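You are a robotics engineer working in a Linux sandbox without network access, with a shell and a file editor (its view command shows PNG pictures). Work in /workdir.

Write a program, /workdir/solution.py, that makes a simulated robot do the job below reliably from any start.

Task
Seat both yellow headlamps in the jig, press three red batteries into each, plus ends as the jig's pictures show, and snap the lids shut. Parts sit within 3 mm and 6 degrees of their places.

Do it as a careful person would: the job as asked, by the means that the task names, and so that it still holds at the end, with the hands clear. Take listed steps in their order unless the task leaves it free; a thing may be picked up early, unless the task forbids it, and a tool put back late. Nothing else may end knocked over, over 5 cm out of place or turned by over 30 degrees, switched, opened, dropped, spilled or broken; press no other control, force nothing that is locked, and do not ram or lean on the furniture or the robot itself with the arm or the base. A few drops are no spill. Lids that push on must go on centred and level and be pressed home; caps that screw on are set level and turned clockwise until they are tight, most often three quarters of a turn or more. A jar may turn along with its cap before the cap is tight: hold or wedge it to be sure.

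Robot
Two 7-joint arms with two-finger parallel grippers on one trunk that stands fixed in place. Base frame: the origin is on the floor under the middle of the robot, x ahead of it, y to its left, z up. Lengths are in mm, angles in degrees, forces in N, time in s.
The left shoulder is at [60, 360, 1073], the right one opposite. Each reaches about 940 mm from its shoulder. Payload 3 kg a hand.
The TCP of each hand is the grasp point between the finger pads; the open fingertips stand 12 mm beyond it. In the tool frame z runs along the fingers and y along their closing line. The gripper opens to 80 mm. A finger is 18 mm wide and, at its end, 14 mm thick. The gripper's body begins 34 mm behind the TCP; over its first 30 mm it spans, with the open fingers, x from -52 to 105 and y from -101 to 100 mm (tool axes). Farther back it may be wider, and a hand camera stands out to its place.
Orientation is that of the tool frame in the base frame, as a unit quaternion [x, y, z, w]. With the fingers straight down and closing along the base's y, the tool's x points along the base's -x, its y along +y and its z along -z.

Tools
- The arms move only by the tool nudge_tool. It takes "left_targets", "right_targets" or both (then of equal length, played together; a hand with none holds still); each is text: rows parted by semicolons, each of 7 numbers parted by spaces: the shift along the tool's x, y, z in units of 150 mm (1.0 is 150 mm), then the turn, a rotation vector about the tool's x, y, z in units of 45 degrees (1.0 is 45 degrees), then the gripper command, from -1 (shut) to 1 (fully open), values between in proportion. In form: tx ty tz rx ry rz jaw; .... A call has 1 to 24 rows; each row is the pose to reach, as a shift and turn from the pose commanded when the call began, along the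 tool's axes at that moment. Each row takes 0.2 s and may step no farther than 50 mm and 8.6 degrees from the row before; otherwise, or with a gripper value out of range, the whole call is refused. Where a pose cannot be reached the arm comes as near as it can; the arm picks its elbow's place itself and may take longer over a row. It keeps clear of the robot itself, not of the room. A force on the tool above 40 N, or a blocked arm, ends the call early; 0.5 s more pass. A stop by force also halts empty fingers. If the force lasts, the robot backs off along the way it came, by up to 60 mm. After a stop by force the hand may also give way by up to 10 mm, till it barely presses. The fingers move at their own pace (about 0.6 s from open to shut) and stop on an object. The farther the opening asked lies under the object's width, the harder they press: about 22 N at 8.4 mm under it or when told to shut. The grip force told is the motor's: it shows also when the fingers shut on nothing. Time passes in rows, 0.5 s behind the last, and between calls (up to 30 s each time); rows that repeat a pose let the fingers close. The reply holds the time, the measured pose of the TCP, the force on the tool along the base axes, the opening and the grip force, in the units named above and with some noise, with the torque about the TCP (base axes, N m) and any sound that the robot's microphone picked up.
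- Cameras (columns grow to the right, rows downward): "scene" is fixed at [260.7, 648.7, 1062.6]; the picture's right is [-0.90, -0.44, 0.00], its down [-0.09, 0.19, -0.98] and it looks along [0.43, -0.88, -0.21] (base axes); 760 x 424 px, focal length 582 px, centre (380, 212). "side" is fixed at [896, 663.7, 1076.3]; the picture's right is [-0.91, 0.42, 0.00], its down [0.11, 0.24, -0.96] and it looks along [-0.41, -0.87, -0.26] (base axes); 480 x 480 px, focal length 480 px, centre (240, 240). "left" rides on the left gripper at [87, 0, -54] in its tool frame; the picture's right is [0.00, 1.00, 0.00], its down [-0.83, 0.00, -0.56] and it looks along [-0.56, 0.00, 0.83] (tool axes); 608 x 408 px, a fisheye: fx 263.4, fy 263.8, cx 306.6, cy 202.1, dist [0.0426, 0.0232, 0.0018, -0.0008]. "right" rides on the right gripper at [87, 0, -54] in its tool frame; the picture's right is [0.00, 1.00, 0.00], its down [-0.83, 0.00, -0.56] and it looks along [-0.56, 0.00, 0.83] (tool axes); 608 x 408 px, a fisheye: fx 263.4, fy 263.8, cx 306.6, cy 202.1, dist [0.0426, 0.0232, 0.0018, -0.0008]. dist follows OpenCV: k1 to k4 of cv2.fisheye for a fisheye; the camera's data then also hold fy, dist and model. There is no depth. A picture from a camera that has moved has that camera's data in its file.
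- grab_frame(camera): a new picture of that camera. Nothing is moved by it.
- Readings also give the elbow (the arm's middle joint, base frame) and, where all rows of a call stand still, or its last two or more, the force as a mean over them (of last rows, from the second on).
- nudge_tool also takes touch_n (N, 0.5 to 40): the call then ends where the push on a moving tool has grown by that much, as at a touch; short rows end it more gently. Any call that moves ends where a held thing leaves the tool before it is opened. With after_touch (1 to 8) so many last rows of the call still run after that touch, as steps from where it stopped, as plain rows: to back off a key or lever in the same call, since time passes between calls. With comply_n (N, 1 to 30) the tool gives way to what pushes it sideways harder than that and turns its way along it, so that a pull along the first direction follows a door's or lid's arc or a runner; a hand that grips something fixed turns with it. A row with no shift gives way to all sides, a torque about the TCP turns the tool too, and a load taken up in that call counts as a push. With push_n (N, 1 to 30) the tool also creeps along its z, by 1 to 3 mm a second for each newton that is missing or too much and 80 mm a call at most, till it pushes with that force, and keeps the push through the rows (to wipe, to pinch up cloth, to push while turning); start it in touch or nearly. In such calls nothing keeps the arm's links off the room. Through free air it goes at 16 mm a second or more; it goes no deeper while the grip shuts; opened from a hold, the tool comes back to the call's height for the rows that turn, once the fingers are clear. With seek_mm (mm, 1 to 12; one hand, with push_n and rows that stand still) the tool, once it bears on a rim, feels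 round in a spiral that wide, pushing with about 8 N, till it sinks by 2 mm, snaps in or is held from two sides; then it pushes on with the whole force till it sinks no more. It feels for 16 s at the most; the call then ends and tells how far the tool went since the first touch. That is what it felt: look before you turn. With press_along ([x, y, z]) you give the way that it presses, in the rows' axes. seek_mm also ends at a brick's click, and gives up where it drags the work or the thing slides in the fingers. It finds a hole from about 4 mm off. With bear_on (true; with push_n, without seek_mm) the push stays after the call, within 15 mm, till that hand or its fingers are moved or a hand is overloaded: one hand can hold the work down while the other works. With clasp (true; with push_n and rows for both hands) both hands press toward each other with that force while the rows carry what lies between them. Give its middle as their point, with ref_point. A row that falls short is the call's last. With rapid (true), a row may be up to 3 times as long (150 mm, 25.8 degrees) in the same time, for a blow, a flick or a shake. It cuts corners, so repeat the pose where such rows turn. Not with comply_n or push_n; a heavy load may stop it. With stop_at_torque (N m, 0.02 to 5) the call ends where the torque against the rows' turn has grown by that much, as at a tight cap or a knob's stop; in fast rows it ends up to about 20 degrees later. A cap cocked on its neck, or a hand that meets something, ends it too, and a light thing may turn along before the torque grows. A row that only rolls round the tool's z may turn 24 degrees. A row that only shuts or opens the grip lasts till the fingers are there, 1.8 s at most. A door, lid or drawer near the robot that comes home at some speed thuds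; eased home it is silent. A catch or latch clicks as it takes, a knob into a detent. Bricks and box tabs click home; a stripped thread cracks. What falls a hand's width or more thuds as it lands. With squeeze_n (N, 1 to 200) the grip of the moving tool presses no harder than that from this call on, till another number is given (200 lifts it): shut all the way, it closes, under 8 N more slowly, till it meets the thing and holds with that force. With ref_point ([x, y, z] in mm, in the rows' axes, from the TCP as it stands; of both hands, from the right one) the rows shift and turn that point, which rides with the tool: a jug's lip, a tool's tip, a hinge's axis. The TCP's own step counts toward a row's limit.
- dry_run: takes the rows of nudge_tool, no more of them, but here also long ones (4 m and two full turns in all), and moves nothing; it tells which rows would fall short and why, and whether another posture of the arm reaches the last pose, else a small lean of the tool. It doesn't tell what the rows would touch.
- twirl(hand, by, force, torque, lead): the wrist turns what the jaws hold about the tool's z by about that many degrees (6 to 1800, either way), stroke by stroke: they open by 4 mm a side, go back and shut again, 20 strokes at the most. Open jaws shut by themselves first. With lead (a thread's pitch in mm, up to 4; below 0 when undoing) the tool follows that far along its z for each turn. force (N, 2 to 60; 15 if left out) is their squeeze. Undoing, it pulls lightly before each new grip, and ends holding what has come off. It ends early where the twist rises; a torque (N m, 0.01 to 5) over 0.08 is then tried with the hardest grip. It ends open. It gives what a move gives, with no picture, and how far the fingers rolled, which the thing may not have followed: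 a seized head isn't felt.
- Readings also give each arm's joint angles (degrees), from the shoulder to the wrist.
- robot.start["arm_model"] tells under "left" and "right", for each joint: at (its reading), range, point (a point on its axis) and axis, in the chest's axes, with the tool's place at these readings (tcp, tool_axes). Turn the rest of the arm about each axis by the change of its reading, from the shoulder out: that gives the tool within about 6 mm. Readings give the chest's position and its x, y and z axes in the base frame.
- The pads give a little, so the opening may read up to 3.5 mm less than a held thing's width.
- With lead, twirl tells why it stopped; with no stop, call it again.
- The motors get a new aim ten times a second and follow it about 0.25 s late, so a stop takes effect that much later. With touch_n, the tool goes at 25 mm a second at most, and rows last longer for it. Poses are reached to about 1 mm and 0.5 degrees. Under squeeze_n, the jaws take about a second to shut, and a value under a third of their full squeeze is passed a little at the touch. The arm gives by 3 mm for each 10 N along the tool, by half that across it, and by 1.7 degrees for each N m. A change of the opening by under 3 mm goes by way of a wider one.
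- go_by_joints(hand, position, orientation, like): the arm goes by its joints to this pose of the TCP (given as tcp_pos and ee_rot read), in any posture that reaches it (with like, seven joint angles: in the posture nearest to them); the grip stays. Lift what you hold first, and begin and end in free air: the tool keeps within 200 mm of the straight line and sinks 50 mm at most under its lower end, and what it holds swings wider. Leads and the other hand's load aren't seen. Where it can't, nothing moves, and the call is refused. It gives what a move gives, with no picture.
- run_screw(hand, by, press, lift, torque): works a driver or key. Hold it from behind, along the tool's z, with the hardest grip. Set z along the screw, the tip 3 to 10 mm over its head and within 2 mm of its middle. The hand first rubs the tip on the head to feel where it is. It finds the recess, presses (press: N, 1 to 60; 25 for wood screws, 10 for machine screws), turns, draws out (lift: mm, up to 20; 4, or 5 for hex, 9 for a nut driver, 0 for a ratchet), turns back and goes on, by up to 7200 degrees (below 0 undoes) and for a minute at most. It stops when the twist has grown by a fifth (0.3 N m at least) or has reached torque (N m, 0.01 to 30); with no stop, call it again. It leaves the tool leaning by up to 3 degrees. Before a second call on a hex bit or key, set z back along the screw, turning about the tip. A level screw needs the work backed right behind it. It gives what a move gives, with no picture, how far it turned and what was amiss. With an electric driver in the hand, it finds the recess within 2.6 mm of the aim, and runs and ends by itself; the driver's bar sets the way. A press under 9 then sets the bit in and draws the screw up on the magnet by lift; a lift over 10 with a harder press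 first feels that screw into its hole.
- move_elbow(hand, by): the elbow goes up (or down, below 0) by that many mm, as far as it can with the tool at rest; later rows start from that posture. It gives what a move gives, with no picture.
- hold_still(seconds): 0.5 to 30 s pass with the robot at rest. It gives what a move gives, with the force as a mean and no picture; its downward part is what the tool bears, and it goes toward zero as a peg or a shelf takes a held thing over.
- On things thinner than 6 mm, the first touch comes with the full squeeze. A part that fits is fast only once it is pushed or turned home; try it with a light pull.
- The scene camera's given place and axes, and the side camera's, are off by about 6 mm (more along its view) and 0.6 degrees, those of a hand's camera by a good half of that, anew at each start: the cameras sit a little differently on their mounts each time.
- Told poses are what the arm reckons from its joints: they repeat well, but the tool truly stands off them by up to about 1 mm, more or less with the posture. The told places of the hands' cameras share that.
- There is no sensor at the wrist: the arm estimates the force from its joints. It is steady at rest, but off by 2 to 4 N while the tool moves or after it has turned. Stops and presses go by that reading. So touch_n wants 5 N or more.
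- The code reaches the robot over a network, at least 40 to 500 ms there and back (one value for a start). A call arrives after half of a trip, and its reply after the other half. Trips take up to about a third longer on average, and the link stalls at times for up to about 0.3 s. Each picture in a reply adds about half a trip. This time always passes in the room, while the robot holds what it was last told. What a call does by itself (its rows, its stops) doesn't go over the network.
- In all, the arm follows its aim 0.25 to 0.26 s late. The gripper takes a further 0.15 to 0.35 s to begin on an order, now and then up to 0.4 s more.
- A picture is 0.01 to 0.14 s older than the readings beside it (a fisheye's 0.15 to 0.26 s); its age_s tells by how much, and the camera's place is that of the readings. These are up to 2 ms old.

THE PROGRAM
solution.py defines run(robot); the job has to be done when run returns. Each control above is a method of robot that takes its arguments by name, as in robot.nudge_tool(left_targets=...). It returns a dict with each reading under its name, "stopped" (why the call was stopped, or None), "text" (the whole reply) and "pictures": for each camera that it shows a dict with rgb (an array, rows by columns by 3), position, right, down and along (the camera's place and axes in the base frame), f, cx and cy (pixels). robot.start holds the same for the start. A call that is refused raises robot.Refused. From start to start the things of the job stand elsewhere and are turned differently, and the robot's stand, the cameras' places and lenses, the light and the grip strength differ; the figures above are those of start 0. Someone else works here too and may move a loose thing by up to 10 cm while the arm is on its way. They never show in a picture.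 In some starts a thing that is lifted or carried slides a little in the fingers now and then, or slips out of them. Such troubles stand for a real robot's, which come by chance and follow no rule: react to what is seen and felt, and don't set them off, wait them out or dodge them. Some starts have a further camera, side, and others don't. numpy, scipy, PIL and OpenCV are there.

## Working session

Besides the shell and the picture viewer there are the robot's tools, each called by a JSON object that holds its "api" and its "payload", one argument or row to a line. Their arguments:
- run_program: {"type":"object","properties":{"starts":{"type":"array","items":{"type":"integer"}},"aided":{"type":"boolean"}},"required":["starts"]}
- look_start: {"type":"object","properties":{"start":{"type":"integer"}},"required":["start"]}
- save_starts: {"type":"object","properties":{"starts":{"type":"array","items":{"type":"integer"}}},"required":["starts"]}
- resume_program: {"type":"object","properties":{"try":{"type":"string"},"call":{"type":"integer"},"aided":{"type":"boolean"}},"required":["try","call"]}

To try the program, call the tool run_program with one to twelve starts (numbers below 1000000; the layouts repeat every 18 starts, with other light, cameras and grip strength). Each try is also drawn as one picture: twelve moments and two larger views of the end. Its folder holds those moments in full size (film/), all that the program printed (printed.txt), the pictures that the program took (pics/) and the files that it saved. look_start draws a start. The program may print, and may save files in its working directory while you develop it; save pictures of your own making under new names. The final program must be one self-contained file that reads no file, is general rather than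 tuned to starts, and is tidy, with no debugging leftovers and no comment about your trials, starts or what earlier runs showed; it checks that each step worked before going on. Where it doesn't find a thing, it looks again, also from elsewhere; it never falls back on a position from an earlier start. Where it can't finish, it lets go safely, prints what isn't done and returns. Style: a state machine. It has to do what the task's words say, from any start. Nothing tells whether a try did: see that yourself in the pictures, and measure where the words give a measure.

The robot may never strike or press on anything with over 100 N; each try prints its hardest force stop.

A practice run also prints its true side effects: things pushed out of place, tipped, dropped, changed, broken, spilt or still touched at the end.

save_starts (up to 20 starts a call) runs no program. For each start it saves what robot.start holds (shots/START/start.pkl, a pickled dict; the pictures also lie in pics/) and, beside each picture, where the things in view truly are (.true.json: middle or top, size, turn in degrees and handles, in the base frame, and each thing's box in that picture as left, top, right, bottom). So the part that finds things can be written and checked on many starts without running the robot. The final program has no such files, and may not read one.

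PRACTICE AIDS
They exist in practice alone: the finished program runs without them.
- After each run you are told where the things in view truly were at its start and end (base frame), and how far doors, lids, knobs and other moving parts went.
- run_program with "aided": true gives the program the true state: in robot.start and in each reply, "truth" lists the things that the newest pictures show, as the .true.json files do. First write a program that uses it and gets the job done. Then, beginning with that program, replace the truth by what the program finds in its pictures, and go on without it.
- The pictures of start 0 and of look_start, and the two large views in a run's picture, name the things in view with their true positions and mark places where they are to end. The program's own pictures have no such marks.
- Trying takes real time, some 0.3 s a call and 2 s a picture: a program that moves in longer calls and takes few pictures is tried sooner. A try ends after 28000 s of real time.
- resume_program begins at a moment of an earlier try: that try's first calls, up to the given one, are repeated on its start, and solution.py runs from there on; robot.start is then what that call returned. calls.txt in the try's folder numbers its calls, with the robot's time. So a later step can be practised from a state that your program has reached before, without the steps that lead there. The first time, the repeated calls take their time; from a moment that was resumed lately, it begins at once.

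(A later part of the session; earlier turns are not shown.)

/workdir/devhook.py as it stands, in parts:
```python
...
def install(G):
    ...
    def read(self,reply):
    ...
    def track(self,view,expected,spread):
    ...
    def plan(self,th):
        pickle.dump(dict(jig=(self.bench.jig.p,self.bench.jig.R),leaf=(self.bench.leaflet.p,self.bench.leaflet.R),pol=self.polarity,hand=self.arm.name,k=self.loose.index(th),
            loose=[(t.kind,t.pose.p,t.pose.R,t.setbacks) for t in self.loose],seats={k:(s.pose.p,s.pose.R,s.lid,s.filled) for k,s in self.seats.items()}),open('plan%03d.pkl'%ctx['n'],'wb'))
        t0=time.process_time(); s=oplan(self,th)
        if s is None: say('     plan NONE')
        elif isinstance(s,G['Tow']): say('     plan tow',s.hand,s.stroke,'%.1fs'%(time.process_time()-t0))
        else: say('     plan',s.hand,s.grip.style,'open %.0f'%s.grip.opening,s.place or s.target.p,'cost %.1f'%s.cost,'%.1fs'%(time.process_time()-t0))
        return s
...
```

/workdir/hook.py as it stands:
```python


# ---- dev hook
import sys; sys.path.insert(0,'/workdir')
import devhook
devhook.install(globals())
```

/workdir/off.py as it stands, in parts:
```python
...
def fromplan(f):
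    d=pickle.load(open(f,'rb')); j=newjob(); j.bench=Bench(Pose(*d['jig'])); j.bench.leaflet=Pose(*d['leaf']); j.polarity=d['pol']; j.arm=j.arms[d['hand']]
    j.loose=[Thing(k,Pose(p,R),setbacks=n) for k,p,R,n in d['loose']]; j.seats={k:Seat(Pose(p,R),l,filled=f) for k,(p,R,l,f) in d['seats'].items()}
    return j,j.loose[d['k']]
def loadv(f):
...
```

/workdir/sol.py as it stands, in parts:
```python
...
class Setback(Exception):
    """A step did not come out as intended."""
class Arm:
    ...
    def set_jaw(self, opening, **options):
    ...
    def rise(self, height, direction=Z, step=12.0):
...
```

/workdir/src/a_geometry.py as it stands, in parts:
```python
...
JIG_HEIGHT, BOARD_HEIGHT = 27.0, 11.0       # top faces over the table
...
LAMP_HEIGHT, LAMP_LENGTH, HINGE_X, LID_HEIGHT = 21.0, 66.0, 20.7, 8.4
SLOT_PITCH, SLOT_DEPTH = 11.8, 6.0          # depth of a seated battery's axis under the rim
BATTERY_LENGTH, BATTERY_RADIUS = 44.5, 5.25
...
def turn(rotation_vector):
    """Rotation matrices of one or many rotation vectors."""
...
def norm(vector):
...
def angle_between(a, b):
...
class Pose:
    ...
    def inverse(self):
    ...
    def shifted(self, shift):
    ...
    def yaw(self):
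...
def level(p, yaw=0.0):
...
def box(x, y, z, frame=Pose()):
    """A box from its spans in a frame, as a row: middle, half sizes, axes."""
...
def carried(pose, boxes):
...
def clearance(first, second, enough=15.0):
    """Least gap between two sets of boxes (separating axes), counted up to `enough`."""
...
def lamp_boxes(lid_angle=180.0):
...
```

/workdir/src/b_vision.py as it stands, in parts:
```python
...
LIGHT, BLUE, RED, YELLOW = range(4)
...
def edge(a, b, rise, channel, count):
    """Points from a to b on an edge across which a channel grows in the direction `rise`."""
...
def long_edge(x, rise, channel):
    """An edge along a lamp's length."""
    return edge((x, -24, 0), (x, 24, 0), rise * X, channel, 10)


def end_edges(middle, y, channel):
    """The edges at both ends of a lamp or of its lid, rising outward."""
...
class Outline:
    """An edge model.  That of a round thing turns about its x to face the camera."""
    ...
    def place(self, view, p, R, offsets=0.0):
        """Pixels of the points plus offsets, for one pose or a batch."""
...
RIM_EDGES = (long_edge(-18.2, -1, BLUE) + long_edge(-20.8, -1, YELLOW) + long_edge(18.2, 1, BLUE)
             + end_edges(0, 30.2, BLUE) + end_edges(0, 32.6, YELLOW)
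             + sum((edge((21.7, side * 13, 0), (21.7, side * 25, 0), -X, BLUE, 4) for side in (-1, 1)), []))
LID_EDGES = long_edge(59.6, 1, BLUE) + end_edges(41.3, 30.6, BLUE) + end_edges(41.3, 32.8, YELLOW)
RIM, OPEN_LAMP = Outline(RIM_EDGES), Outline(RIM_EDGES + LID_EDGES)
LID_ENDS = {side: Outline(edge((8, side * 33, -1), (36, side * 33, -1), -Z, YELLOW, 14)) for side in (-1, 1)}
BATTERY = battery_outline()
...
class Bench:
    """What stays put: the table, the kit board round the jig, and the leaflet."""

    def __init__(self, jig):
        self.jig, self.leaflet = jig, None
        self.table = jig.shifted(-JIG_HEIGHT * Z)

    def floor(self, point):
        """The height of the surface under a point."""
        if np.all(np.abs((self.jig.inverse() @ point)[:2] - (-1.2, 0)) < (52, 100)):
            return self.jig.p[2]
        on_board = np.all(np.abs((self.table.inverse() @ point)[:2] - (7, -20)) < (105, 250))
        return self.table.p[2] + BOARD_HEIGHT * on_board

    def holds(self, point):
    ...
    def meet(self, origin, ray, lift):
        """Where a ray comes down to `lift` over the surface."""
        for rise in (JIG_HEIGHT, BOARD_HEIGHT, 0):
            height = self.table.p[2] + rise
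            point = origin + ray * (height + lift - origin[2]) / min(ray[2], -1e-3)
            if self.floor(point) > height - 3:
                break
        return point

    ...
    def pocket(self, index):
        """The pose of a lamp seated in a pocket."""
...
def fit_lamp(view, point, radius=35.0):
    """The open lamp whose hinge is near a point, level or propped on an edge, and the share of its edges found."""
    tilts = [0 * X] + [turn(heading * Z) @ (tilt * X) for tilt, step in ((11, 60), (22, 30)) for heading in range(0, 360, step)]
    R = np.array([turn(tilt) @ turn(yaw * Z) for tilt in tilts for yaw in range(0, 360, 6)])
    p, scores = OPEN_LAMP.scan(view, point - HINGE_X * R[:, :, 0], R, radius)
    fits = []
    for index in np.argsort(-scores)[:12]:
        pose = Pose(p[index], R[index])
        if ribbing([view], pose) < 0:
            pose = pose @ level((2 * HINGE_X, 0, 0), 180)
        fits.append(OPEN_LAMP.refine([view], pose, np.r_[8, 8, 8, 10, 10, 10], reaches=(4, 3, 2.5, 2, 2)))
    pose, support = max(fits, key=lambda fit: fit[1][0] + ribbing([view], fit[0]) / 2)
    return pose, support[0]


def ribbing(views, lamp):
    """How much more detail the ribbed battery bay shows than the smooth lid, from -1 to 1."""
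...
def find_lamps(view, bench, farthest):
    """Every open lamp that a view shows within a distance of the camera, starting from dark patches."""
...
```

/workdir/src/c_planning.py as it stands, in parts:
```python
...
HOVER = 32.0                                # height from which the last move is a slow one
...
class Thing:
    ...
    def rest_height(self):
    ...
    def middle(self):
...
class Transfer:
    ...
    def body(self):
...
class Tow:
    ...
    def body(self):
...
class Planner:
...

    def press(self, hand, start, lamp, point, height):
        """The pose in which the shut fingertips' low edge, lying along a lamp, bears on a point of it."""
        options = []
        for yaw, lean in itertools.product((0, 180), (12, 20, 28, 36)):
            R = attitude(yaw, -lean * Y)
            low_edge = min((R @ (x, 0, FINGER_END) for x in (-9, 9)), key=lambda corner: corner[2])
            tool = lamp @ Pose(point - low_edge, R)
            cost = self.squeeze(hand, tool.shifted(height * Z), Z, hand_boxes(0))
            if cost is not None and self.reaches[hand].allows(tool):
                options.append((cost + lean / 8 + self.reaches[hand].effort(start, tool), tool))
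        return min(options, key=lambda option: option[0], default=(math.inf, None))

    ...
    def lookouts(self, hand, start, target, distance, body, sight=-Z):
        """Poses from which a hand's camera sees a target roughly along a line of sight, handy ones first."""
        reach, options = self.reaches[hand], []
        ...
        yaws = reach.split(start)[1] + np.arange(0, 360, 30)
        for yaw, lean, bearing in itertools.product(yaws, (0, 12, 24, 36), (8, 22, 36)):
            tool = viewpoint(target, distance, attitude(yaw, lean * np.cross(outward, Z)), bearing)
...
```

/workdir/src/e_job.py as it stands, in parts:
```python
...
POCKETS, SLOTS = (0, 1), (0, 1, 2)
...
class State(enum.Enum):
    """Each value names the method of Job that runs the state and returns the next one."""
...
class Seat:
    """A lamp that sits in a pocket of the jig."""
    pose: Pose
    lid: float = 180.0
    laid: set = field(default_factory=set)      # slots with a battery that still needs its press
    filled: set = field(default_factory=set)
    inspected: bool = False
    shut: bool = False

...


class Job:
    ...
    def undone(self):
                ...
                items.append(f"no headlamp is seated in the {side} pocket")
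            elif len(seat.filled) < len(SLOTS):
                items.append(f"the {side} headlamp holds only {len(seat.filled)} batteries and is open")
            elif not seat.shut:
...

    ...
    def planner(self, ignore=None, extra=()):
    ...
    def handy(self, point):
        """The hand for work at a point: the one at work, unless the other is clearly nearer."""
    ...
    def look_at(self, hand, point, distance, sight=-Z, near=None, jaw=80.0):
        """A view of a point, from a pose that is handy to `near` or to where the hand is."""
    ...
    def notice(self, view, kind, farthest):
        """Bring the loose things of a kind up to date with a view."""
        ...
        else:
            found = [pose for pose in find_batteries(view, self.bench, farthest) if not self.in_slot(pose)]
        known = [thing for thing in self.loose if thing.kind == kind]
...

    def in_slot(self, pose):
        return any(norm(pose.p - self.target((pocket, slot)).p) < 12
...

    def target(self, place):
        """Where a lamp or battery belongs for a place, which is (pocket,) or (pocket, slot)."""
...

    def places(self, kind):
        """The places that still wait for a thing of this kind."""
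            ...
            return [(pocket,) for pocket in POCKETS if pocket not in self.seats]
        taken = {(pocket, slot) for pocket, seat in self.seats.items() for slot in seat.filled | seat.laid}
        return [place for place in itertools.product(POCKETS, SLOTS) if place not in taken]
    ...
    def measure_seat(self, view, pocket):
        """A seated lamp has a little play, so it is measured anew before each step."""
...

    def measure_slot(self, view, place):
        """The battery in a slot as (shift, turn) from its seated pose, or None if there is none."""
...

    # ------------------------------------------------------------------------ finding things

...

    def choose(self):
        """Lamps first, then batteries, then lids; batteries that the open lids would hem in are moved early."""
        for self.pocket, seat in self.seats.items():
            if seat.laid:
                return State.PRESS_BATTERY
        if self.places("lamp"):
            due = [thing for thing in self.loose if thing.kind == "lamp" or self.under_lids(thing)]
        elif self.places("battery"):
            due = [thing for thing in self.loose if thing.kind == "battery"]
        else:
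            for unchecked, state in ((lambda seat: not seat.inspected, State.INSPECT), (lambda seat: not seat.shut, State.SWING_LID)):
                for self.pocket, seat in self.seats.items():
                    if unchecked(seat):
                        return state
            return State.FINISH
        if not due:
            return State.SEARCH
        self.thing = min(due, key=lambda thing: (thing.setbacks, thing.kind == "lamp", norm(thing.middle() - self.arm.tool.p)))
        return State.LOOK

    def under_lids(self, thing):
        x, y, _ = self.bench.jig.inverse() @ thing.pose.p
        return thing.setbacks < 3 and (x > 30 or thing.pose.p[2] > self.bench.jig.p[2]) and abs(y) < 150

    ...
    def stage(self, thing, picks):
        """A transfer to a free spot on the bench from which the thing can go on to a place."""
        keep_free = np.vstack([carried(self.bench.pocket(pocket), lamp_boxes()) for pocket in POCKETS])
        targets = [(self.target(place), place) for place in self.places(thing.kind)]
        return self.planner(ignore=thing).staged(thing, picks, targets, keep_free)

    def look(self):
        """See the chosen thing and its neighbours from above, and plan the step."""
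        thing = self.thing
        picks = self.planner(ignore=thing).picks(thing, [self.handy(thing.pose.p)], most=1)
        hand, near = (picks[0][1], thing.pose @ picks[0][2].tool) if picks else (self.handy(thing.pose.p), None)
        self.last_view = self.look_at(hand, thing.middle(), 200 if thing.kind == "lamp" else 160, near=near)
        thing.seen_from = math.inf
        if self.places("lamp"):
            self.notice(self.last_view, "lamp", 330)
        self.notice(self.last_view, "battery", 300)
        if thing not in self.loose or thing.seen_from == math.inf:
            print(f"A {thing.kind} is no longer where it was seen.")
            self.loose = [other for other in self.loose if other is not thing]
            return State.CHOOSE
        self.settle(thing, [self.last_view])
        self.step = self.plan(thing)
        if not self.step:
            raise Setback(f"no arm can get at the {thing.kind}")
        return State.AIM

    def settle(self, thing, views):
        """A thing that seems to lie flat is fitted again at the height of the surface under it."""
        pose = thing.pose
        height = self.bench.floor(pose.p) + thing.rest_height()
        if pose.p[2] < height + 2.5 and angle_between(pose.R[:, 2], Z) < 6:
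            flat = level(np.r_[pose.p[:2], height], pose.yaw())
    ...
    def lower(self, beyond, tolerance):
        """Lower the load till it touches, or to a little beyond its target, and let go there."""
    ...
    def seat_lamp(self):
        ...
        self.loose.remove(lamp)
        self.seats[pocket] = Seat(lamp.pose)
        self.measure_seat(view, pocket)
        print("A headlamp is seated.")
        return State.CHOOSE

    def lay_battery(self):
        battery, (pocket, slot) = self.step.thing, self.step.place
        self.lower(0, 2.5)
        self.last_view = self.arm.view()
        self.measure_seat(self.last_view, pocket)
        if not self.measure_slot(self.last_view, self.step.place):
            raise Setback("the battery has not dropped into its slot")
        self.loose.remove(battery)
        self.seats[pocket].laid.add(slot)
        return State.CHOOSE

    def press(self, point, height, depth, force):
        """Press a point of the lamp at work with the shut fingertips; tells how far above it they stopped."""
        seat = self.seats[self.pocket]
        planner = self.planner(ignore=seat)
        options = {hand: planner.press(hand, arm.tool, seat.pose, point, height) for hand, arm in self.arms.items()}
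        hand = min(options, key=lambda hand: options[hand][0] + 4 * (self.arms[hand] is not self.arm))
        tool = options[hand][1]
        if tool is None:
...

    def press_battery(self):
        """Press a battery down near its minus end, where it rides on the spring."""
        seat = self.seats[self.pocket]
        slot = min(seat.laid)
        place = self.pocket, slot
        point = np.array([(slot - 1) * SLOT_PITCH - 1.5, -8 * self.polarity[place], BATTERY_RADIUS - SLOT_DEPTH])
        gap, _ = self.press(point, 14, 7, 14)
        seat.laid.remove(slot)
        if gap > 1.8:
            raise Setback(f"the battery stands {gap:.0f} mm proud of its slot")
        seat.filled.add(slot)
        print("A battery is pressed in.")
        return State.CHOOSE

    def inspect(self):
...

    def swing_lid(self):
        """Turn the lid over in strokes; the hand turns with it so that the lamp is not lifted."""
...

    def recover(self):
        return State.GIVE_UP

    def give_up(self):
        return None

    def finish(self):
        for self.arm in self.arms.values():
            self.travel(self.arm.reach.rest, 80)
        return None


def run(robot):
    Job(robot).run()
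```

```bash
cd /workdir && python - <<'E'
s=open('src/b_vision.py').read()
s=s.replace("return edge((x, -24, 0), (x, 24, 0), rise * X, channel, 10)","return edge((x, -24, -0.3), (x, 24, -0.3), rise * X, channel, 10)")
s=s.replace("end_edges(0, 32.6, YELLOW)","end_edges(0, 32.5, YELLOW)").replace("end_edges(41.3, 32.8, YELLOW)","end_edges(41.3, 32.5, YELLOW)")
s=s.replace("RIM, OPEN_LAMP = Outline(RIM_EDGES), Outline(RIM_EDGES + LID_EDGES)",
"""BAY_EDGES = sum((edge((x - 2.5, side * 23.3, -1.6), (x + 2.5, side * 23.3, -1.6), side * Y, LIGHT, 3) for x in (-6, 6) for side in (-1, 1)), [])
RIM, OPEN_LAMP = Outline(RIM_EDGES + BAY_EDGES), Outline(RIM_EDGES + BAY_EDGES + LID_EDGES)""")
s=s.replace("reaches=(4, 3, 2.5, 2, 2)))","reaches=(3, 2.5, 2, 2)))")
s=s.replace("fit[1][0] + ribbing([view], fit[0]) / 2)","fit[1][0] + ribbing([view], fit[0]) / 2 + fit[0].R[2, 2])")
s=s.replace('''        self.jig, self.leaflet = jig, None
''','''        self.jig, self.leaflet, self.occupied = jig, None, set()
''')
s=s.replace('''        if np.all(np.abs((self.jig.inverse() @ point)[:2] - (-1.2, 0))''','''        if any(np.all(np.abs((self.pocket(index).inverse() @ point)[:2] - (HINGE_X, 0)) < (41, 33)) for index in self.occupied):
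            return self.jig.p[2] + LAMP_HEIGHT
        if np.all(np.abs((self.jig.inverse() @ point)[:2] - (-1.2, 0))''')
s=s.replace("for rise in (JIG_HEIGHT, BOARD_HEIGHT, 0):","for rise in (JIG_HEIGHT + LAMP_HEIGHT, JIG_HEIGHT, BOARD_HEIGHT, 0):")
s=s.replace('"""What stays put: the table, the kit board round the jig, and the leaflet."""','"""What stays put: the table, the kit board, the jig with the pockets that hold a lamp, and the leaflet."""')
open('src/b_vision.py','w').write(s)

s=open('src/e_job.py').read()
def sub(a,b,n=1):
    global s
    assert a in s,a
    s=s.replace(a,b,n)
def between(a,b,new):
    global s
    i=s.index(a); j=s.index(b,i); s=s[:i]+new+s[j:]
sub('''    laid: set = field(default_factory=set)      # slots with a battery that still needs its press
    filled: set = field(default_factory=set)
    inspected: bool = False
''','''    laid: set = field(default_factory=set)      # slots in which a battery has been seen the right way round
    pressed: set = field(default_factory=set)   # those of them where it was then pressed home
    inspected: bool = True
''')
sub("len(seat.filled) < len(SLOTS)","len(seat.pressed) < len(SLOTS)"); sub("{len(seat.filled)} batteries","{len(seat.pressed)} seated batteries")
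sub("if not self.in_slot(pose)]","if not self.in_slot(pose, eye)]")
between("    def in_slot(","    def target(",'''    def in_slot(self, pose, eye):
        """Whether a battery seen from `eye` is one that lies in its slot."""
        slots = [self.target((pocket, slot)) for pocket, seat in self.seats.items() for slot in seat.laid]
        rays = [(slot.inverse() @ eye, slot.inverse() @ pose.p) for slot in slots]
        return any(np.all(np.abs(a + (b - a) * (1 - a[2]) / (b[2] - a[2])) < (12, 4, 2)) for a, b in rays)

''')
sub("for slot in seat.filled | seat.laid}","for slot in seat.laid}")
between("    def measure_slot(","    # ------------------------------------------------------------------------ finding",'''    def shows_battery(self, view, place):
        """Whether a slot holds a battery that points as the jig's picture does."""
        target = self.target(place)
        pose, support = BATTERY.track(view, target.shifted(1.5 * Z), np.r_[1.5, 0.7, 1.5, 0, 5, 1.5])
        return support > 0.55 and np.all(np.abs(target.inverse() @ pose.p) < (5, 3, 7))

''')
between("    def choose(","    def under_lids(",'''    def choose(self):
        """Lamps first, then batteries, then lids; batteries that the open lids would hem in are moved early."""
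        self.thing = self.step = None
        for self.pocket, seat in self.seats.items():
            if not seat.inspected:
                return State.INSPECT
            if seat.laid - seat.pressed:
                return State.PRESS_BATTERY
        if self.places("lamp"):
            due = [thing for thing in self.loose if thing.kind == "lamp" or self.under_lids(thing)]
        elif self.places("battery"):
            due = [thing for thing in self.loose if thing.kind == "battery"]
        else:
            for self.pocket, seat in self.seats.items():
                if not seat.shut:
                    return State.SWING_LID
            return State.FINISH
        if not due:
            return State.SEARCH
        self.thing = min(due, key=lambda thing: (thing.setbacks, thing.kind == "lamp", norm(thing.middle() - self.arm.tool.p)))
        return State.LOOK

''')
sub('''        keep_free = np.vstack([carried(self.bench.pocket(pocket), lamp_boxes()) for pocket in POCKETS])
''','''        lamps = [other.pose for other in self.loose if other.kind == "lamp" and other is not thing]
        keep_free = np.vstack([carried(self.bench.pocket(pocket), lamp_boxes()) for pocket in POCKETS]
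                              + [box((-35, 70), (-75, 75), (-40, 10), lamp) for lamp in lamps])
''')
between("    def look(self):","    def settle(",'''    def look(self):
        """See the chosen thing and its neighbours from above, and plan the step."""
        thing, mark = self.thing, self.thing.middle()
        hand = self.handy(mark)
        picks = self.planner(ignore=thing).picks(thing, [hand], most=1)
        sight = turn(137 * thing.setbacks * Z) @ (0.35 * bool(thing.setbacks), 0, -1)
        near = thing.pose @ picks[0][2].tool if picks else None
        self.last_view = self.look_at(hand, mark, 200 if thing.kind == "lamp" else 160, sight, near)
        thing.seen_from = math.inf
        if self.places("lamp"):
            self.notice(self.last_view, "lamp", 330)
        self.notice(self.last_view, "battery", 300)
        if thing not in self.loose or thing.seen_from == math.inf:
            print(f"A {thing.kind} is no longer where it was seen.")
            self.loose = [other for other in self.loose if other is not thing]
            return State.CHOOSE
        if norm((thing.middle() - mark)[:2]) > 20:
            return State.LOOK
        self.settle(thing, [self.last_view])
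        self.step = self.plan(thing)
        if not self.step:
            raise Setback(f"no arm can get at the {thing.kind}")
        return State.AIM

''')
sub("        self.seats[pocket] = Seat(lamp.pose)\n","        self.seats[pocket] = Seat(lamp.pose)\n        self.bench.occupied.add(pocket)\n")
between("    def lay_battery(","    def press(self",'''    def lay_battery(self):
        self.lower(0, 2.5)
        self.loose.remove(self.step.thing)
        self.seats[self.step.place[0]].inspected = False
        return State.CHOOSE

    def inspect(self):
        """See which slots hold a battery the right way round, and whether any other lies about."""
        seat = self.seats[self.pocket]
        sight = turn(137 * self.setbacks * Z) @ (0.2, 0, -1)
        view = self.look_at(self.handy(seat.pose.p), seat.pose.p, 150, sight, jaw=max(self.arm.jaw, 30))
        self.measure_seat(view, self.pocket)
        seat.laid = seat.pressed | {slot for slot in SLOTS if self.shows_battery(view, (self.pocket, slot))}
        seat.inspected = True
        self.notice(view, "battery", 260)
        return State.CHOOSE

''')
between("    def press_battery(","    def swing_lid(",'''    def press_battery(self):
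        """Press a battery down near its minus end, where it rides on the spring."""
        seat = self.seats[self.pocket]
        slot = min(seat.laid - seat.pressed)
        point = np.array([(slot - 1) * SLOT_PITCH - 1.5, -8 * self.polarity[self.pocket, slot], BATTERY_RADIUS - SLOT_DEPTH])
        gap, _ = self.press(point, 14, 7, 14)
        seat.inspected = False
        if gap > 1.8:
            raise Setback(f"the battery stands {gap:.0f} mm proud of its slot")
        seat.pressed.add(slot)
        print("A battery is pressed in.")
        return State.CHOOSE

''')
between("    def recover(","    def finish(",'''    def recover(self):
        """Get the hand clear.  A load still held is tried again or put aside; all else is looked at anew."""
        arm, step = self.arm, self.step
        if not self.polarity:
            return State.GIVE_UP
        if self.thing:
            self.thing.setbacks += 1
        if arm.load and arm.holds(step.grip.width):
            self.back_off()
            if step.thing.setbacks % 2 == 0:
                self.step = self.stage(step.thing, [(0, step.hand, step.grip)]) or step
            return State.CARRY
        if arm.load:
            point = (arm.tool @ step.grip.held.inverse()).p
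            step.thing.pose = level(np.r_[point[:2], self.bench.floor(point) + step.thing.rest_height()])
            self.loose.append(step.thing)
            arm.load = []
        if arm.jaw < arm.width - 3:
            arm.set_jaw(min(arm.width + 8, 80))
        self.back_off()
        for seat in self.seats.values():
            seat.inspected = seat.inspected and (len(seat.pressed) == len(SLOTS) or norm(seat.pose.p - arm.tool.p) > 150)
        return State.CHOOSE

    def back_off(self):
        if clearance(carried(self.arm.tool, self.arm.body()), self.planner().roomy) < 14:
            self.arm.rise(HOVER)

    def give_up(self):
        return None

''')
open('src/e_job.py','w').write(s)
s=open('src/c_planning.py').read()
s=s.replace("(0, 12, 24, 36), (8, 22, 36)):","(0, 12, 24, 36), (12, 24, 36)):")
open('src/c_planning.py','w').write(s)
E
sed -i 's/s.lid,s.filled)/s.lid,s.laid)/' devhook.py; sed -i 's/l,filled=f)/l,laid=f,pressed=set(f))/; s/    return j,j.loose\[d\[.k.\]\]/    j.bench.occupied=set(j.seats); return j,j.loose[d["k"]]/' off.py
python build.py hook.py && python t8.py | awk '{print}' | cut -c1-100 | grep -c '<<<'; python - <<'E'
from off import *
d,v,b=loadv('runs/012_start0/v008.pkl')
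for P in find_lamps(v,b,330): print(P.p,P.yaw(),angle_between(P.R[:,2],Z))
E
```

```text
0
[567.1 119.  759.5] -7.887155562828132 1.694062635618634
[783.4 119.7 772. ] 111.10697004689739 0.5312664289447996
```

{"api": "run_program", "payload": {
  "starts": [0],
  "aided": true
}}

```text
start 0: the program ran to its end; ended at 513 s after 268 calls; force stops 0; side effects: none; picture: runs/013_start0/film.png
truly, at the start (base frame, mm): winter headlamp middle [568.0, 119.0, 750.0], turned 82.0 degrees; lithium battery middle [723.0, -392.0, 745.0], turned -98.0 degrees; lithium battery middle [568.0, -316.0, 745.0], turned 91.0 degrees; lithium battery middle [814.0, -192.0, 756.0], turned 16.0 degrees; winter headlamp middle [783.0, 120.0, 761.0], turned -159.0 degrees; lithium battery middle [581.0, -92.0, 745.0], turned 155.0 degrees; lithium battery middle [871.0, -311.0, 745.0], turned 83.0 degrees; lithium battery middle [650.0, -260.0, 756.0], turned -170.0 degrees; winter headlamp lid middle [608.0, 113.0, 757.0], turned to 180.0 degrees (shut 0.0, open 180.0); winter headlamp lid middle [768.0, 158.0, 768.0], turned to 180.0 degrees (shut 0.0, open 180.0); battery contact spring middle [576.0, 95.0, 757.0], slid to -0.0 (shut 0.0, open 3.0); headlamp button middle [546.0, 122.0, 749.0], slid to -0.0 (shut 0.0, open 2.0); lamp jig middle [718.0, -80.0, 762.0], turned -90.0 degrees; lamp kit board middle [725.0, -100.0, 751.0], turned -90.0 degrees
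truly, at the end (base frame, mm): winter headlamp middle [736.0, -30.0, 777.0], turned 90.0 degrees; lithium battery middle [724.0, -29.0, 782.0], turned 90.0 degrees; lithium battery middle [568.0, -316.0, 745.0], turned 91.0 degrees; lithium battery middle [748.0, -129.0, 782.0], turned 90.0 degrees; winter headlamp middle [736.0, -130.0, 777.0], turned 90.0 degrees; lithium battery middle [724.0, -129.0, 782.0], turned 90.0 degrees; lithium battery middle [753.0, 50.0, 756.0], turned 2.0 degrees; lithium battery middle [736.0, -131.0, 782.0], turned -90.0 degrees; headlamp button middle [714.0, -130.0, 776.0], slid to -0.0 (shut 0.0, open 2.0); lamp kit board middle [725.0, -100.0, 751.0], turned -90.0 degrees; lamp jig middle [718.0, -80.0, 762.0], turned -90.0 degrees; winter headlamp lid middle [777.0, -130.0, 784.0], turned to 180.0 degrees (shut 0.0, open 180.0); battery contact spring middle [748.0, -53.0, 784.0], slid to -0.0 (shut 0.0, open 3.0); headlamp button middle [714.0, -30.0, 776.0], slid to -0.0 (shut 0.0, open 2.0); winter headlamp lid middle [777.0, -30.0, 784.0], turned to 180.0 degrees (shut 0.0, open 180.0)
truly, parts that move: winter headlamp lid turns from 0 (shut) to 180 (open) degrees: 180 at the start, 180 to 180 on the way, 180 at the end; winter headlamp lid turns from 0 (shut) to 180 (open) degrees: 180 at the start, 180 to 180 on the way, 180 at the end; battery contact spring slides from 0 (shut) to 3 (open) mm: -0 at the start, -0 to 1.6 on the way, -0 at the end; headlamp button slides from 0 (shut) to 2 (open) mm: -0 at the start, -0 to -0 on the way, -0 at the end; winter headlamp lid turns from 0 (shut) to 180 (open) degrees: 180 at the start, 180 to 180 on the way, 180 at the end; winter headlamp lid turns from 0 (shut) to 180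 (open) degrees: 180 at the start, 180 to 180 on the way, 180 at the end; winter headlamp lid turns from 0 (shut) to 180 (open) degrees: 180 at the start, 180 to 180 on the way, 180 at the end; winter headlamp lid turns from 0 (shut) to 180 (open) degrees: 180 at the start, 180 to 180 on the way, 180 at the end
A battery is moved to a handier spot.
A headlamp is seated.
A lamp is moved to a handier spot.
A headlamp is seated.
A battery is moved to a handier spot.
Setback in LAY_BATTERY: the battery cannot be put down as it is held
Setback in CARRY: the battery cannot be put down as it is held
A battery is moved to a handier spot.
A battery is pressed in.
A battery is pressed in.
A battery is pressed in.
Setback in AIM: the right arm fell short of its goal
Setback in LOOK: the right arm fell short of its goal
Setback in LOOK: the right arm fell short of its goal
Setback in LOOK: the right arm fell short of its goal
A battery is moved to a handier spot.
A battery is pressed in.
Setback in LAY_BATTERY: the battery cannot be put down as it is held
Setback in CARRY: the battery cannot be put down as it is held
A battery is moved to a handier spot.
Setback in AIM: the right arm fell short of its goal
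Setback in AIM: the right arm fell short of its goal
Setback in LOOK: the right arm fell short of its goal
Setback in LOOK: the right arm fell short of its goal
Setback in AIM: the right arm fell short of its goal
Setback in LOOK: the right arm fell short of its goal
Setback in LOOK: the right arm fell short of its goal
Setback in LOOK: the right arm fell short of its goal
Setback in LOOK: the right arm fell short of its goal
Setback in LOOK: the right arm fell short of its goal
Setback in AIM: the right arm fell short of its goal
Setback in LOOK: the right arm fell short of its goal
Setback in LOOK: the right arm fell short of its goal
Setback in LOOK: the right arm fell short of its goal
Setback in AIM: the right arm fell short of its goal
Setback in LOOK: the right arm fell short of its goal
Setback in AIM: the right arm fell short of its goal
Setback in LOOK: the right arm fell short of its goal
Setback in LOOK: the right arm fell short of its goal
Setback in LOOK: the right arm fell short of its goal
Setback in AIM: the right arm fell short of its goal
Setback in LOOK: the right arm fell short of its goal
Not done: the right headlamp's lid is not shut; the left headlamp holds only 1 seated batteries and is open
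```

```bash
cd /workdir && sed -n '36,215p' runs/013_start0/log.txt | grep -v "pic v" | sed 's/ \+/ /g' | cut -c1-170
```

```text
 #24 t=54 l [633.8 111.1 904. ] yaw -8 lean 0 f [ 0.5 -0.5 -0.8] w 80.0 
 plan left lamp open 80 (1,) cost 0.0 0.1s
aim 
 #26 t=58 l [565.7 119.2 792.8] yaw -8 lean 0 f [ 0.5 -1.2 -0.8] w 80.0 
 tri [567.1 119.1 761.6] -> [567.2 119. 760.9] yaw -8 tilt 1 [82. 80.] TRUE [568.0, 119.0, 750.0] y82.0 t0
 #28 t=60 l [567. 119.3 777.3] yaw -8 lean 0 f [ 0.1 -0.9 0. ] w 80.0 
grasp 
 #29 t=61 l [566.9 119.2 760.5] yaw -8 lean 0 f [ 0.8 -0.7 0.3] w 80.0 
 #30 t=64 l [566.9 119.2 760.6] yaw -8 lean 0 f [ 0.7 -0.5 0.1] w 65.5 
 #31 t=65 l [566.8 119.4 792.8] yaw -8 lean 0 f [ 0.4 0.9 -1. ] w 65.5 
carry 
 #32 t=68 l [735.4 -29.8 819.2] yaw 0 lean 0 f [-0.4 -0.4 -0.6] w 65.5 
 track OPEN_LAMP [735. -29.8 819.9] d [-0.4 0. 0.2] [0. 0.9 0.1] sup 0.57 TRUE [736.0, -29.0, 809.0] y91.0 t0
 track JIG [717.6 -80.4 767.6] d [-0.4 -0.4 -0. ] [ 0. -0. -0.3] sup 1.00 TRUE [718.0, -80.0, 762.0] y-90.0 t0
seat_lamp 
 #34 t=70 l [735.8 -30.9 800.2] yaw 0 lean 1 f [ 0.5 0.1 -0.3] w 65.5 
 #35 t=73 l [734.5 -30.9 787.7] yaw -0 lean 1 f [-0.3 0.3 -1.1] w 65.5 stopped in row 9 (left hand): the force on the tool changed by as much as was asked; the c 
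 #36 t=74 l [735.5 -30.2 787.7] yaw -0 lean 1 f [ 0.3 0.5 -1. ] w 73.5 
 #37 t=76 l [735.3 -30.2 827.2] yaw -0 lean 1 f [-0.6 0.5 -1.1] w 73.5 
 #38 t=79 l [781.3 13.8 902.3] yaw 60 lean 0 f [ 0.5 1.1 -0.9] w 79.4 
 track OPEN_LAMP [734.5 -30.8 788.8] d [-0.5 -0.4 0.2] [-0.1 -1.1 -0.5] sup 0.58 TRUE [735.0, -30.0, 777.0] y90.0 t0
 track RIM [734.6 -30.8 788.6] d [-0.4 -0.4 0. ] [ 0.1 -0. -0.7] sup 0.60 TRUE [735.0, -30.0, 777.0] y90.0 t0
choose; loose [('l', 782, 119, 774, 0), ('b', 872, -310, 745, 0), ('b', 568, -314, 745, 0), ('b', 722, -388, 745, 0), ('b', 651, -260, 756, 0), ('b', 583, -91, 743, 0), (
look [781.6 118.6 774. ]
 #40 t=84 l [791.3 95.8 916.4] yaw -69 lean 0 f [-2.1 -0.5 -0.8] w 79.4 
 plan left lamp open 80 [662.4 109.8 772.6] cost 0.0 0.1s
aim 
 #42 t=87 l [782. 120.3 803.7] yaw -69 lean 0 f [-1.4 -0.3 0.4] w 79.4 
 tri [782.8 120.1 772.6] -> [782.9 119.9 772.1] yaw 111 tilt 0 [72. 63.] TRUE [783.0, 120.0, 761.0] y-159.0 t0
 #44 t=89 l [783. 119.1 787.7] yaw -69 lean 0 f [-1.5 -1.7 0.1] w 79.4 
grasp 
 #45 t=91 l [782.8 120.8 772.6] yaw -69 lean 0 f [-0.4 0.2 -0.2] w 79.4 
 #46 t=92 l [782.8 120.8 772.4] yaw -69 lean 0 f [-0.2 0.2 0.1] w 65.4 
 #47 t=94 l [782.6 120.7 804.8] yaw -69 lean 0 f [-1.3 1.1 -1. ] w 65.4 
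carry 
 #48 t=98 l [662.2 110.3 804.4] yaw -180 lean 1 f [-1.2 0.3 -0.4] w 65.4 
 track OPEN_LAMP [661.1 110.3 804.4] d [-1.1 0. -0.5] [ 0. 0.4 -0. ] sup 0.76 TRUE [661.0, 111.0, 793.0] y91.0 t1
set_down 
 #50 t=100 l [663.8 109.5 784.5] yaw -180 lean 1 f [-1.8 -0.6 -0.2] w 65.4 
 #51 t=103 l [664.2 109.8 772.4] yaw -180 lean 0 f [1.5 1.9 1.8] w 65.4 
 #52 t=104 l [663.9 109.8 771.1] yaw -180 lean 0 f [0.5 1.1 0.3] w 74.3 
 #53 t=106 l [663.6 109.8 811.1] yaw -180 lean 0 f [-0.3 0.5 -0.6] w 74.3 
choose; loose [('b', 872, -310, 745, 0), ('b', 568, -314, 745, 0), ('b', 722, -388, 745, 0), ('b', 651, -260, 756, 0), ('b', 583, -91, 743, 0), ('b', 573, -131, 746, 0), 
look [662.4 109.8 772.6]
 #54 t=111 l [720. 110.3 902.4] yaw -22 lean 1 f [ 1.6 2.1 -1.1] w 80.0 
 #55 t=113 l [727.7 109.9 914.8] yaw 0 lean 0 f [ 3.8 3.6 -0.1] w 80.0 
 plan right lamp open 80 (0,) cost 2.0 0.2s
aim 
 #57 t=119 l [ 449.8 420.1 1019.6] yaw 0 lean 0 f [ 2.4 2.4 -1.9] w 80.0 
 #58 t=123 r [661.5 109.7 804.1] yaw 0 lean 0 f [ 1.8 0. -0.9] w 79.6 
 tri [661.7 109.8 772.6] -> [661.8 109.8 773. ] yaw 0 tilt 0 [70. 72.] TRUE [663.0, 110.0, 761.0] y90.0 t0
 #60 t=125 r [662.3 110.3 788. ] yaw 0 lean 0 f [ 2.3 -0.7 -0.6] w 79.6 
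grasp 
 #61 t=126 r [661.4 109.4 772.5] yaw 0 lean 0 f [0.1 0.7 2.8] w 79.6 
 #62 t=128 r [661.7 109.1 772.5] yaw 0 lean 0 f [0.4 0.1 1.8] w 65.4 
 #63 t=130 r [661.7 109.5 804.1] yaw 0 lean 0 f [-1.3 1. 1.4] w 65.4 
carry 
 #64 t=133 r [ 734.3 -130.5 819.7] yaw -0 lean 0 f [-0.2 -0.1 1.8] w 65.4 
 track OPEN_LAMP [ 734.8 -130.5 819.7] d [ 0.5 -0. -0.5] [0.4 0.8 0.5] sup 0.71 TRUE [735.0, -131.0, 809.0] y90.0 t1
 track JIG [717.8 -80. 767.6] d [0.2 0.4 0. ] [0. 0. 0.2] sup 1.00 TRUE [718.0, -80.0, 762.0] y-90.0 t0
seat_lamp 
 #66 t=135 r [ 734.5 -129.7 800.6] yaw -0 lean 1 f [-1.1 1. 1.7] w 65.4 
 #67 t=138 r [ 734.1 -129.9 788.1] yaw -1 lean 1 f [-1.3 0.6 0.4] w 65.4 stopped in row 8 (right hand): the force on the tool changed by as much as was asked; the 
 #68 t=139 r [ 734.1 -129.8 788.1] yaw -0 lean 1 f [-1.2 0.7 0.1] w 74.3 
 #69 t=141 r [ 734.7 -130.1 828.2] yaw -1 lean 1 f [-0.5 1.1 -1.1] w 74.3 
 #70 t=143 r [ 807. -130.4 902.2] yaw -0 lean 0 f [-0.4 -1.1 -0.7] w 80.0 
 track OPEN_LAMP [ 735. -130.4 788.5] d [-0.2 -0.5 -0.1] [ 0.6 -0.3 -0.4] sup 0.60 TRUE [735.0, -130.0, 777.0] y90.0 t0
 track RIM [ 735. -130.4 788.6] d [-0.2 -0.4 0. ] [-0. -0. -0.4] sup 0.58 TRUE [735.0, -130.0, 777.0] y90.0 t0
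choose; loose [('b', 872, -310, 745, 0), ('b', 568, -314, 745, 0), ('b', 722, -388, 745, 0), ('b', 651, -260, 756, 0), ('b', 583, -91, 743, 0), ('b', 573, -131, 746, 0)]
look [ 871.6 -310.3 745.4]
 #72 t=148 r [ 858.7 -291.5 838.6] yaw 69 lean 12 f [-1.6 0.4 0.7] w 80.0 
 plan right sides open 32 [752.6 50.1 756.9] cost 9.9 0.9s
aim 
 #74 t=152 r [ 869.2 -317. 787.8] yaw 63 lean 25 f [ 0.7 0.2 -0.4] w 31.5 
 tri [ 871.6 -311.7 745.9] -> [ 871.8 -311.3 745. ] yaw 83 tilt 6 [ 75. 100.] TRUE [871.0, -311.0, 745.0] y83.0 t41
 #76 t=154 r [ 869.2 -316.3 771.9] yaw 63 lean 25 f [-0.6 1.6 -0.3] w 31.5 
grasp 
 #77 t=155 r [ 869.2 -316. 757.1] yaw 62 lean 25 f [-0.3 -0.2 0.7] w 31.5 
 #78 t=157 r [ 869.1 -316.1 757. ] yaw 62 lean 25 f [-0.7 -0.2 0.5] w 9.1 
 #79 t=158 r [ 869.5 -316. 789.1] yaw 62 lean 25 f [-0.3 -2.4 -1.2] w 9.1 
carry 
 #80 t=163 r [746.4 49.7 799.8] yaw 0 lean 25 f [ 0.4 -1.9 1.4] w 9.1 
 track BATTERY [751.4 49.8 789.1] d [-0.1 0. -0.2] [0. 0.8 0. ] sup 0.25 TRUE [754.0, 50.0, 789.0] y1.0 t86
set_down 
 #82 t=165 r [747.3 50.3 779.5] yaw -0 lean 25 f [ 0.9 -2. 1.4] w 9.1 
 #83 t=168 r [747.8 50.1 766.7] yaw 0 lean 25 f [-3.3 -0.5 2.1] w 9.1 
 #84 t=169 r [747.5 49.7 765.9] yaw 0 lean 25 f [-1.2 0.1 -0.6] w 18.2 
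 #85 t=171 r [747.6 49.7 806.1] yaw 0 lean 25 f [-0.5 0. -1.7] w 18.2 
choose; loose [('b', 568, -314, 745, 0), ('b', 722, -388, 745, 0), ('b', 651, -260, 756, 0), ('b', 583, -91, 743, 0), ('b', 573, -131, 746, 0), ('b', 753, 50, 757, 0)]
look [752.6 50.1 756.9]
 #86 t=175 r [753.4 -2.8 860.1] yaw -90 lean 0 f [-1.1 -0.2 -0.1] w 80.0 
 plan left ends open 57 (1, 0) cost 3.8 0.6s
aim 
 #88 t=180 r [ 449.1 -419.9 1019.7] yaw -0 lean 0 f [-2.1 1.4 -1.8] w 80.0 
 #89 t=184 l [754.7 49.4 795.9] yaw -91 lean 0 f [ 0.3 0.7 -0.1] w 57.0 
 tri [754.9 49.8 756.9] -> [754.9 49.4 755.7] yaw -1 tilt 5 [75. 78.] TRUE [755.0, 49.0, 756.0] y0.0 t90
 #91 t=186 l [755.2 49.8 781.5] yaw -93 lean 0 f [ 0.8 1.5 -0.1] w 57.0 
grasp 
 #92 t=187 l [754.3 49.1 765.4] yaw -93 lean 0 f [ 0. 0.2 -0.4] w 57.0 
 #93 t=189 l [754.4 49.1 765.7] yaw -93 lean 0 f [ 1.4 0.4 -0.5] w 43.9 
 #94 t=191 l [754.6 49.6 798. ] yaw -93 lean 0 f [-0.6 -0.2 -0.8] w 43.9 
carry 
 #95 t=196 l [722.6 -31.7 832.9] yaw -1 lean 0 f [ 1.6 1. -1. ] w 43.9 
 track BATTERY [723.3 -31.8 823. ] d [-0.1 -0.7 -1.4] [-0. 1. 0.9] sup 0.93 TRUE [723.0, -31.0, 823.0] y92.0 t91
 track RIM [734.8 -30.4 788.1] d [-0.3 -0.5 -0.5] [ 0.1 0.6 -0.2] sup 0.61 TRUE [736.0, -30.0, 777.0] y90.0 t0
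lay_battery 
 !! Setback('the battery cannot be put down as it is held')
recover 
carry 
 !! Setback('the battery cannot be put down as it is held')
recover 
carry 
 #97 t=201 l [752.2 51.4 798.9] yaw -90 lean 1 f [-0.1 0.2 -0.7] w 43.9 
 track BATTERY [752.3 50.7 788.9] d [ 0.1 -0. -0.1] [ 0. -0.1 0.5] sup 0.82 TRUE [753.0, 51.0, 789.0] y2.0 t91
set_down 
 #99 t=203 l [752.5 51.1 778.8] yaw -91 lean 1 f [0.6 0.1 0.2] w 43.9 
 #100 t=205 l [752.8 50. 766.2] yaw -91 lean 1 f [-1.1 -0.1 1.4] w 43.9 
 #101 t=207 l [752.5 50.1 765.2] yaw -91 lean 1 f [-1. -0.9 -0.5] w 52.8 
 #102 t=209 l [751.9 51. 805.4] yaw -91 lean 1 f [-0.1 0.7 -1.4] w 52.8 
choose; loose [('b', 568, -314, 745, 0), ('b', 722, -388, 745, 0), ('b', 651, -260, 756, 0), ('b', 583, -91, 743, 0), ('b', 573, -131, 746, 0), ('b', 753, 50, 757, 2)]
look [583.1 -91.1 743.1]
 #103 t=212 l [ 450.7 419.2 1019.3] yaw -0 lean 0 f [ 2.7 1.7 -1.7] w 52.8 
 #104 t=216 r [ 609.7 -138.2 845.9] yaw -60 lean 0 f [-0.3 0.8 -1.2] w 80.0 
 plan right ends open 52 (0, 0) cost 12.4 0.8s
aim 
 #106 t=221 r [578.4 -96.8 786. ] yaw 65 lean 0 f [-1.5 2. -0.2] w 52.1 
 tri [580.7 -91.9 745.9] -> [580.9 -92.1 745.1] yaw 155 tilt 1 [88. 98.] TRUE [581.0, -92.0, 745.0] y155.0 t0
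 #108 t=223 r [578.5 -97.1 770. ] yaw 65 lean 0 f [ 0.1 0.5 -0.6] w 52.1 
grasp 
 #109 t=225 r [578.5 -96.5 755.1] yaw 65 lean 0 f [-1.3 0. -0.9] w 52.1 
 #110 t=226 r [578.4 -96.6 755. ] yaw 65 lean 0 f [-1.3 0.1 -1.5] w 43.9 
 #111 t=228 r [578.1 -97. 786.9] yaw 65 lean 0 f [-1.3 -1. -2.1] w 43.9 
carry 
 #112 t=231 r [ 717.7 -131.6 833.7] yaw -0 lean 1 f [-3.2 -0.4 -1.6] w 43.9 
 track BATTERY [ 723.4 -131.6 824. ] d [-0. -0.2 -1.3] [-0. 0. 0.] sup 1.00 TRUE [723.0, -132.0, 824.0] y89.0 t1
 track RIM [ 735. -130. 788.2] d [-0.1 0. -0.4] [ 0. 0.2 -0.4] sup 0.59 TRUE [735.0, -130.0, 777.0] y90.0 t0
lay_battery 
 #114 t=233 r [ 718. -130.2 813.3] yaw -0 lean 0 f [-1.3 -0.9 -1.5] w 43.9 
 #115 t=235 r [ 717.2 -130.2 800.9] yaw -0 lean 0 f [0.4 0.7 2.6] w 43.9 
 #116 t=237 r [ 717.2 -130.2 800.9] yaw -0 lean 0 f [0.6 0.4 2.1] w 52.8 
 #117 t=239 r [ 716.8 -130. 841. ] yaw -0 lean 0 f [0.3 0.3 0.3] w 52.8 
choose; loose [('b', 568, -314, 745, 0), ('b', 722, -388, 745, 0), ('b', 651, -260, 756, 0), ('b', 753, 50, 757, 2), ('b', 573, -131, 745, 0)]
inspect 
 #118 t=241 r [ 783.3 -157.8 882.9] yaw -30 lean 0 f [ 0.6 -1.5 0.3] w 52.8 
 track RIM [ 734.9 -130. 788.5] d [-0.3 -0.1 -0.1] [ 0. 0. -0.1] sup 0.68 TRUE [735.0, -130.0, 777.0] y90.0 t0
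 track BATTERY [ 723. -129.6 786.2] d [0.4 0.1 2.1] [0. 5.5 0.4] sup 1.00 TRUE [723.0, -130.0, 786.0] y90.0 t11
 track BATTERY [ 734.9 -130. 784.1] d [0. 0. 0.] [0. 0. 0.] sup 0.00 TRUE [723.0, -130.0, 786.0] y90.0 t11
 track BATTERY [ 746.6 -130.1 784.7] d [-0. 0.1 0.6] [-0. 1.7 -0.2] sup 0.05 TRUE [723.0, -130.0, 786.0] y90.0 t11
choose; loose [('b', 568, -314, 745, 0), ('b', 722, -388, 745, 0), ('b', 651, -260, 756, 0), ('b', 752, 50, 757, 2), ('b', 573, -131, 745, 0)]
press_battery 
 #120 t=244 r [ 728. -137.8 830.1] yaw -0 lean 12 f [0.5 1.6 2.2] w 0.0 
 #121 t=246 r [ 728. -138.4 815.5] yaw -0 lean 12 f [ 0.4 -0.3 1.3] w 0.0 
 #122 t=249 r [ 728.2 -138.2 800.5] yaw 0 lean 12 f [-3.3 -1.3 10.3] w 0.0 
 #123 t=251 r [ 728.2 -137.8 833.8] yaw 0 lean 12 f [ 1.7 1.8 -1.3] w 0.0 
choose; loose [('b', 568, -314, 745, 0), ('b', 722, -388, 745, 0), ('b', 651, -260, 756, 0), ('b', 752, 50, 757, 2), ('b', 573, -131, 745, 0)]
inspect 
 #124 t=253 r [ 782.4 -157.8 882.5] yaw -30 lean 0 f [ 0.5 -0.4 -0.1] w 30.0 
```

```bash
cd /workdir && grep -n "fell short" runs/013_start0/log.txt | head -3; awk '/fell short/{c++} c<4' runs/013_start0/log.txt | tail -42 | grep -v "pic v" | sed 's/ \+/ /g' | cut -c1-420; grep -A3 "^press_b" runs/013_start0/log.txt | grep -E "w 0.0" | sed 's/ \+/ /g' | cut -c1-120 | awk 'NR%3==0'
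```

```text
319:  !! Setback('the right arm fell short of its goal')
324:  !! Setback('the right arm fell short of its goal')
329:  !! Setback('the right arm fell short of its goal')
 #162 t=320 r [ 783.4 -157.2 882.7] yaw -30 lean 0 f [ 0.3 -0.8 1.8] w 52.8 
 track RIM [ 735.1 -129.8 788.5] d [-0.1 0.2 -0.1] [ 0. -0. 0.] sup 0.69 TRUE [735.0, -130.0, 777.0] y90.0 t0
 track BATTERY [ 723. -129.5 782.3] d [ 0.3 0.3 -1.8] [0. 0.8 0. ] sup 0.97 TRUE [723.0, -129.0, 782.0] y90.0 t4
 track BATTERY [ 735.5 -130.7 783.2] d [ 0.9 0.4 -0.9] [0. 2.4 0.4] sup 0.75 TRUE [736.0, -131.0, 782.0] y-90.0 t2
 track BATTERY [ 746.9 -129.4 785.9] d [ 0.3 -0.1 1.8] [-0. 5.5 -0.5] sup 0.95 TRUE [747.0, -130.0, 786.0] y88.0 t11
choose; loose [('b', 752, 50, 757, 2), ('b', 723, -391, 745, 0), ('b', 568, -323, 745, 0)]
press_battery 
 #164 t=323 r [ 751.6 -137.9 830.2] yaw -0 lean 12 f [ 0.6 -0.2 1.8] w 0.0 
 #165 t=325 r [ 751.7 -137.8 815.2] yaw -0 lean 12 f [-0.6 -0.6 1.8] w 0.0 
 #166 t=328 r [ 752.7 -138.1 800.7] yaw 0 lean 12 f [-3.3 -1.3 9.7] w 0.0 
 #167 t=330 r [ 752.2 -137.8 834.9] yaw 0 lean 12 f [-0.1 1.8 -1.3] w 0.0 
choose; loose [('b', 752, 50, 757, 2), ('b', 723, -391, 745, 0), ('b', 568, -323, 745, 0)]
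inspect 
 #168 t=332 r [ 782.8 -157.4 882.2] yaw -30 lean 0 f [-0.1 1.4 -2.2] w 30.0 
 track RIM [ 735.3 -129.8 788.5] d [ 0.1 0.2 -0.1] [0. 0. 0.] sup 0.72 TRUE [736.0, -130.0, 777.0] y90.0 t0
 track BATTERY [ 723.5 -129.5 782.4] d [ 0.4 0. -1.7] [-0. 0.5 0.2] sup 0.97 TRUE [723.0, -129.0, 782.0] y90.0 t4
 track BATTERY [ 735.9 -130.7 783.1] d [ 0.9 0.6 -1. ] [0. 2.1 0.5] sup 0.75 TRUE [736.0, -131.0, 782.0] y-90.0 t2
 track BATTERY [ 747.8 -129.4 782.8] d [ 0.4 -0.7 -1.3] [0. 0. 0.5] sup 0.95 TRUE [748.0, -129.0, 782.0] y90.0 t1
choose; loose [('b', 752, 50, 757, 2), ('b', 723, -391, 745, 0), ('b', 568, -323, 745, 0)]
look [ 722.9 -391.3 744.8]
 #170 t=336 r [ 716.1 -444.4 847.2] yaw -97 lean 0 f [ 1.6 0.8 -0.5] w 79.6 
 plan right ends open 52 (1, 0) cost 12.4 0.7s
aim 
 #172 t=340 r [ 725.2 -406.6 804.7] yaw -160 lean 0 f [ 0.4 -0.4 1.8] w 51.7 ['right hand out of reach, approached as far as the arm can: row 9 (row 9: joint 7 at its end (1 is at the shoulder); short by 4.0 mm and 5.0 degrees)']
 !! Setback('the right arm fell short of its goal')
recover 
choose; loose [('b', 752, 50, 757, 2), ('b', 723, -391, 746, 1), ('b', 566, -316, 746, 0)]
look [ 566.2 -315.9 745.5]
 #173 t=342 r [ 707. -400.1 808.8] yaw -161 lean 0 f [ 0.3 -1.1 0.5] w 79.6 ['right hand out of reach, approached as far as the arm can: row 1 (row 1: joint 7 at its end (1 is at the shoulder); short by 19.0 mm and 2.0 degrees)']
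 !! Setback('the right arm fell short of its goal')
recover 
choose; loose [('b', 752, 50, 757, 2), ('b', 723, -391, 746, 1), ('b', 566, -316, 746, 1)]
look [ 722.7 -391.4 745.9]
 #174 t=343 r [ 707.1 -400. 808.9] yaw -161 lean 0 f [ 0.2 -1.2 0.3] w 79.6 ['right hand out of reach, approached as far as the arm can: row 1 (row 1: joint 7 at its end (1 is at the shoulder); short by 14.0 mm and 6.0 degrees)']
 !! Setback('the right arm fell short of its goal')
recover 
choose; loose [('b', 752, 50, 757, 2), ('b', 723, -391, 746, 2), ('b', 566, -316, 746, 1)]
look [ 566.2 -315.9 745.5]
 #175 t=344 r [ 700.6 -396.3 810.1] yaw -161 lean 0 f [ 0.8 -1. -0.7] w 79.6 ['right hand out of reach, approached as far as the arm can: row 1 (row 1: joint 7 at its end (1 is at the shoulder); short by 36.0 mm and 3.0 degrees)']
 #122 t=249 r [ 728.2 -138.2 800.5] yaw 0 lean 12 f [-3.3 -1.3 10.3] w 0.0 
 #144 t=287 r [ 740.6 -120.9 800.8] yaw -0 lean 12 f [-1.8 1.6 10.1] w 0.0 
 #166 t=328 r [ 752.7 -138.1 800.7] yaw 0 lean 12 f [-3.3 -1.3 9.7] w 0.0 
 #210 t=412 r [728.3 -38.5 800.7] yaw 1 lean 12 f [-4.3 -0.6 10.1] w 0.0 
```

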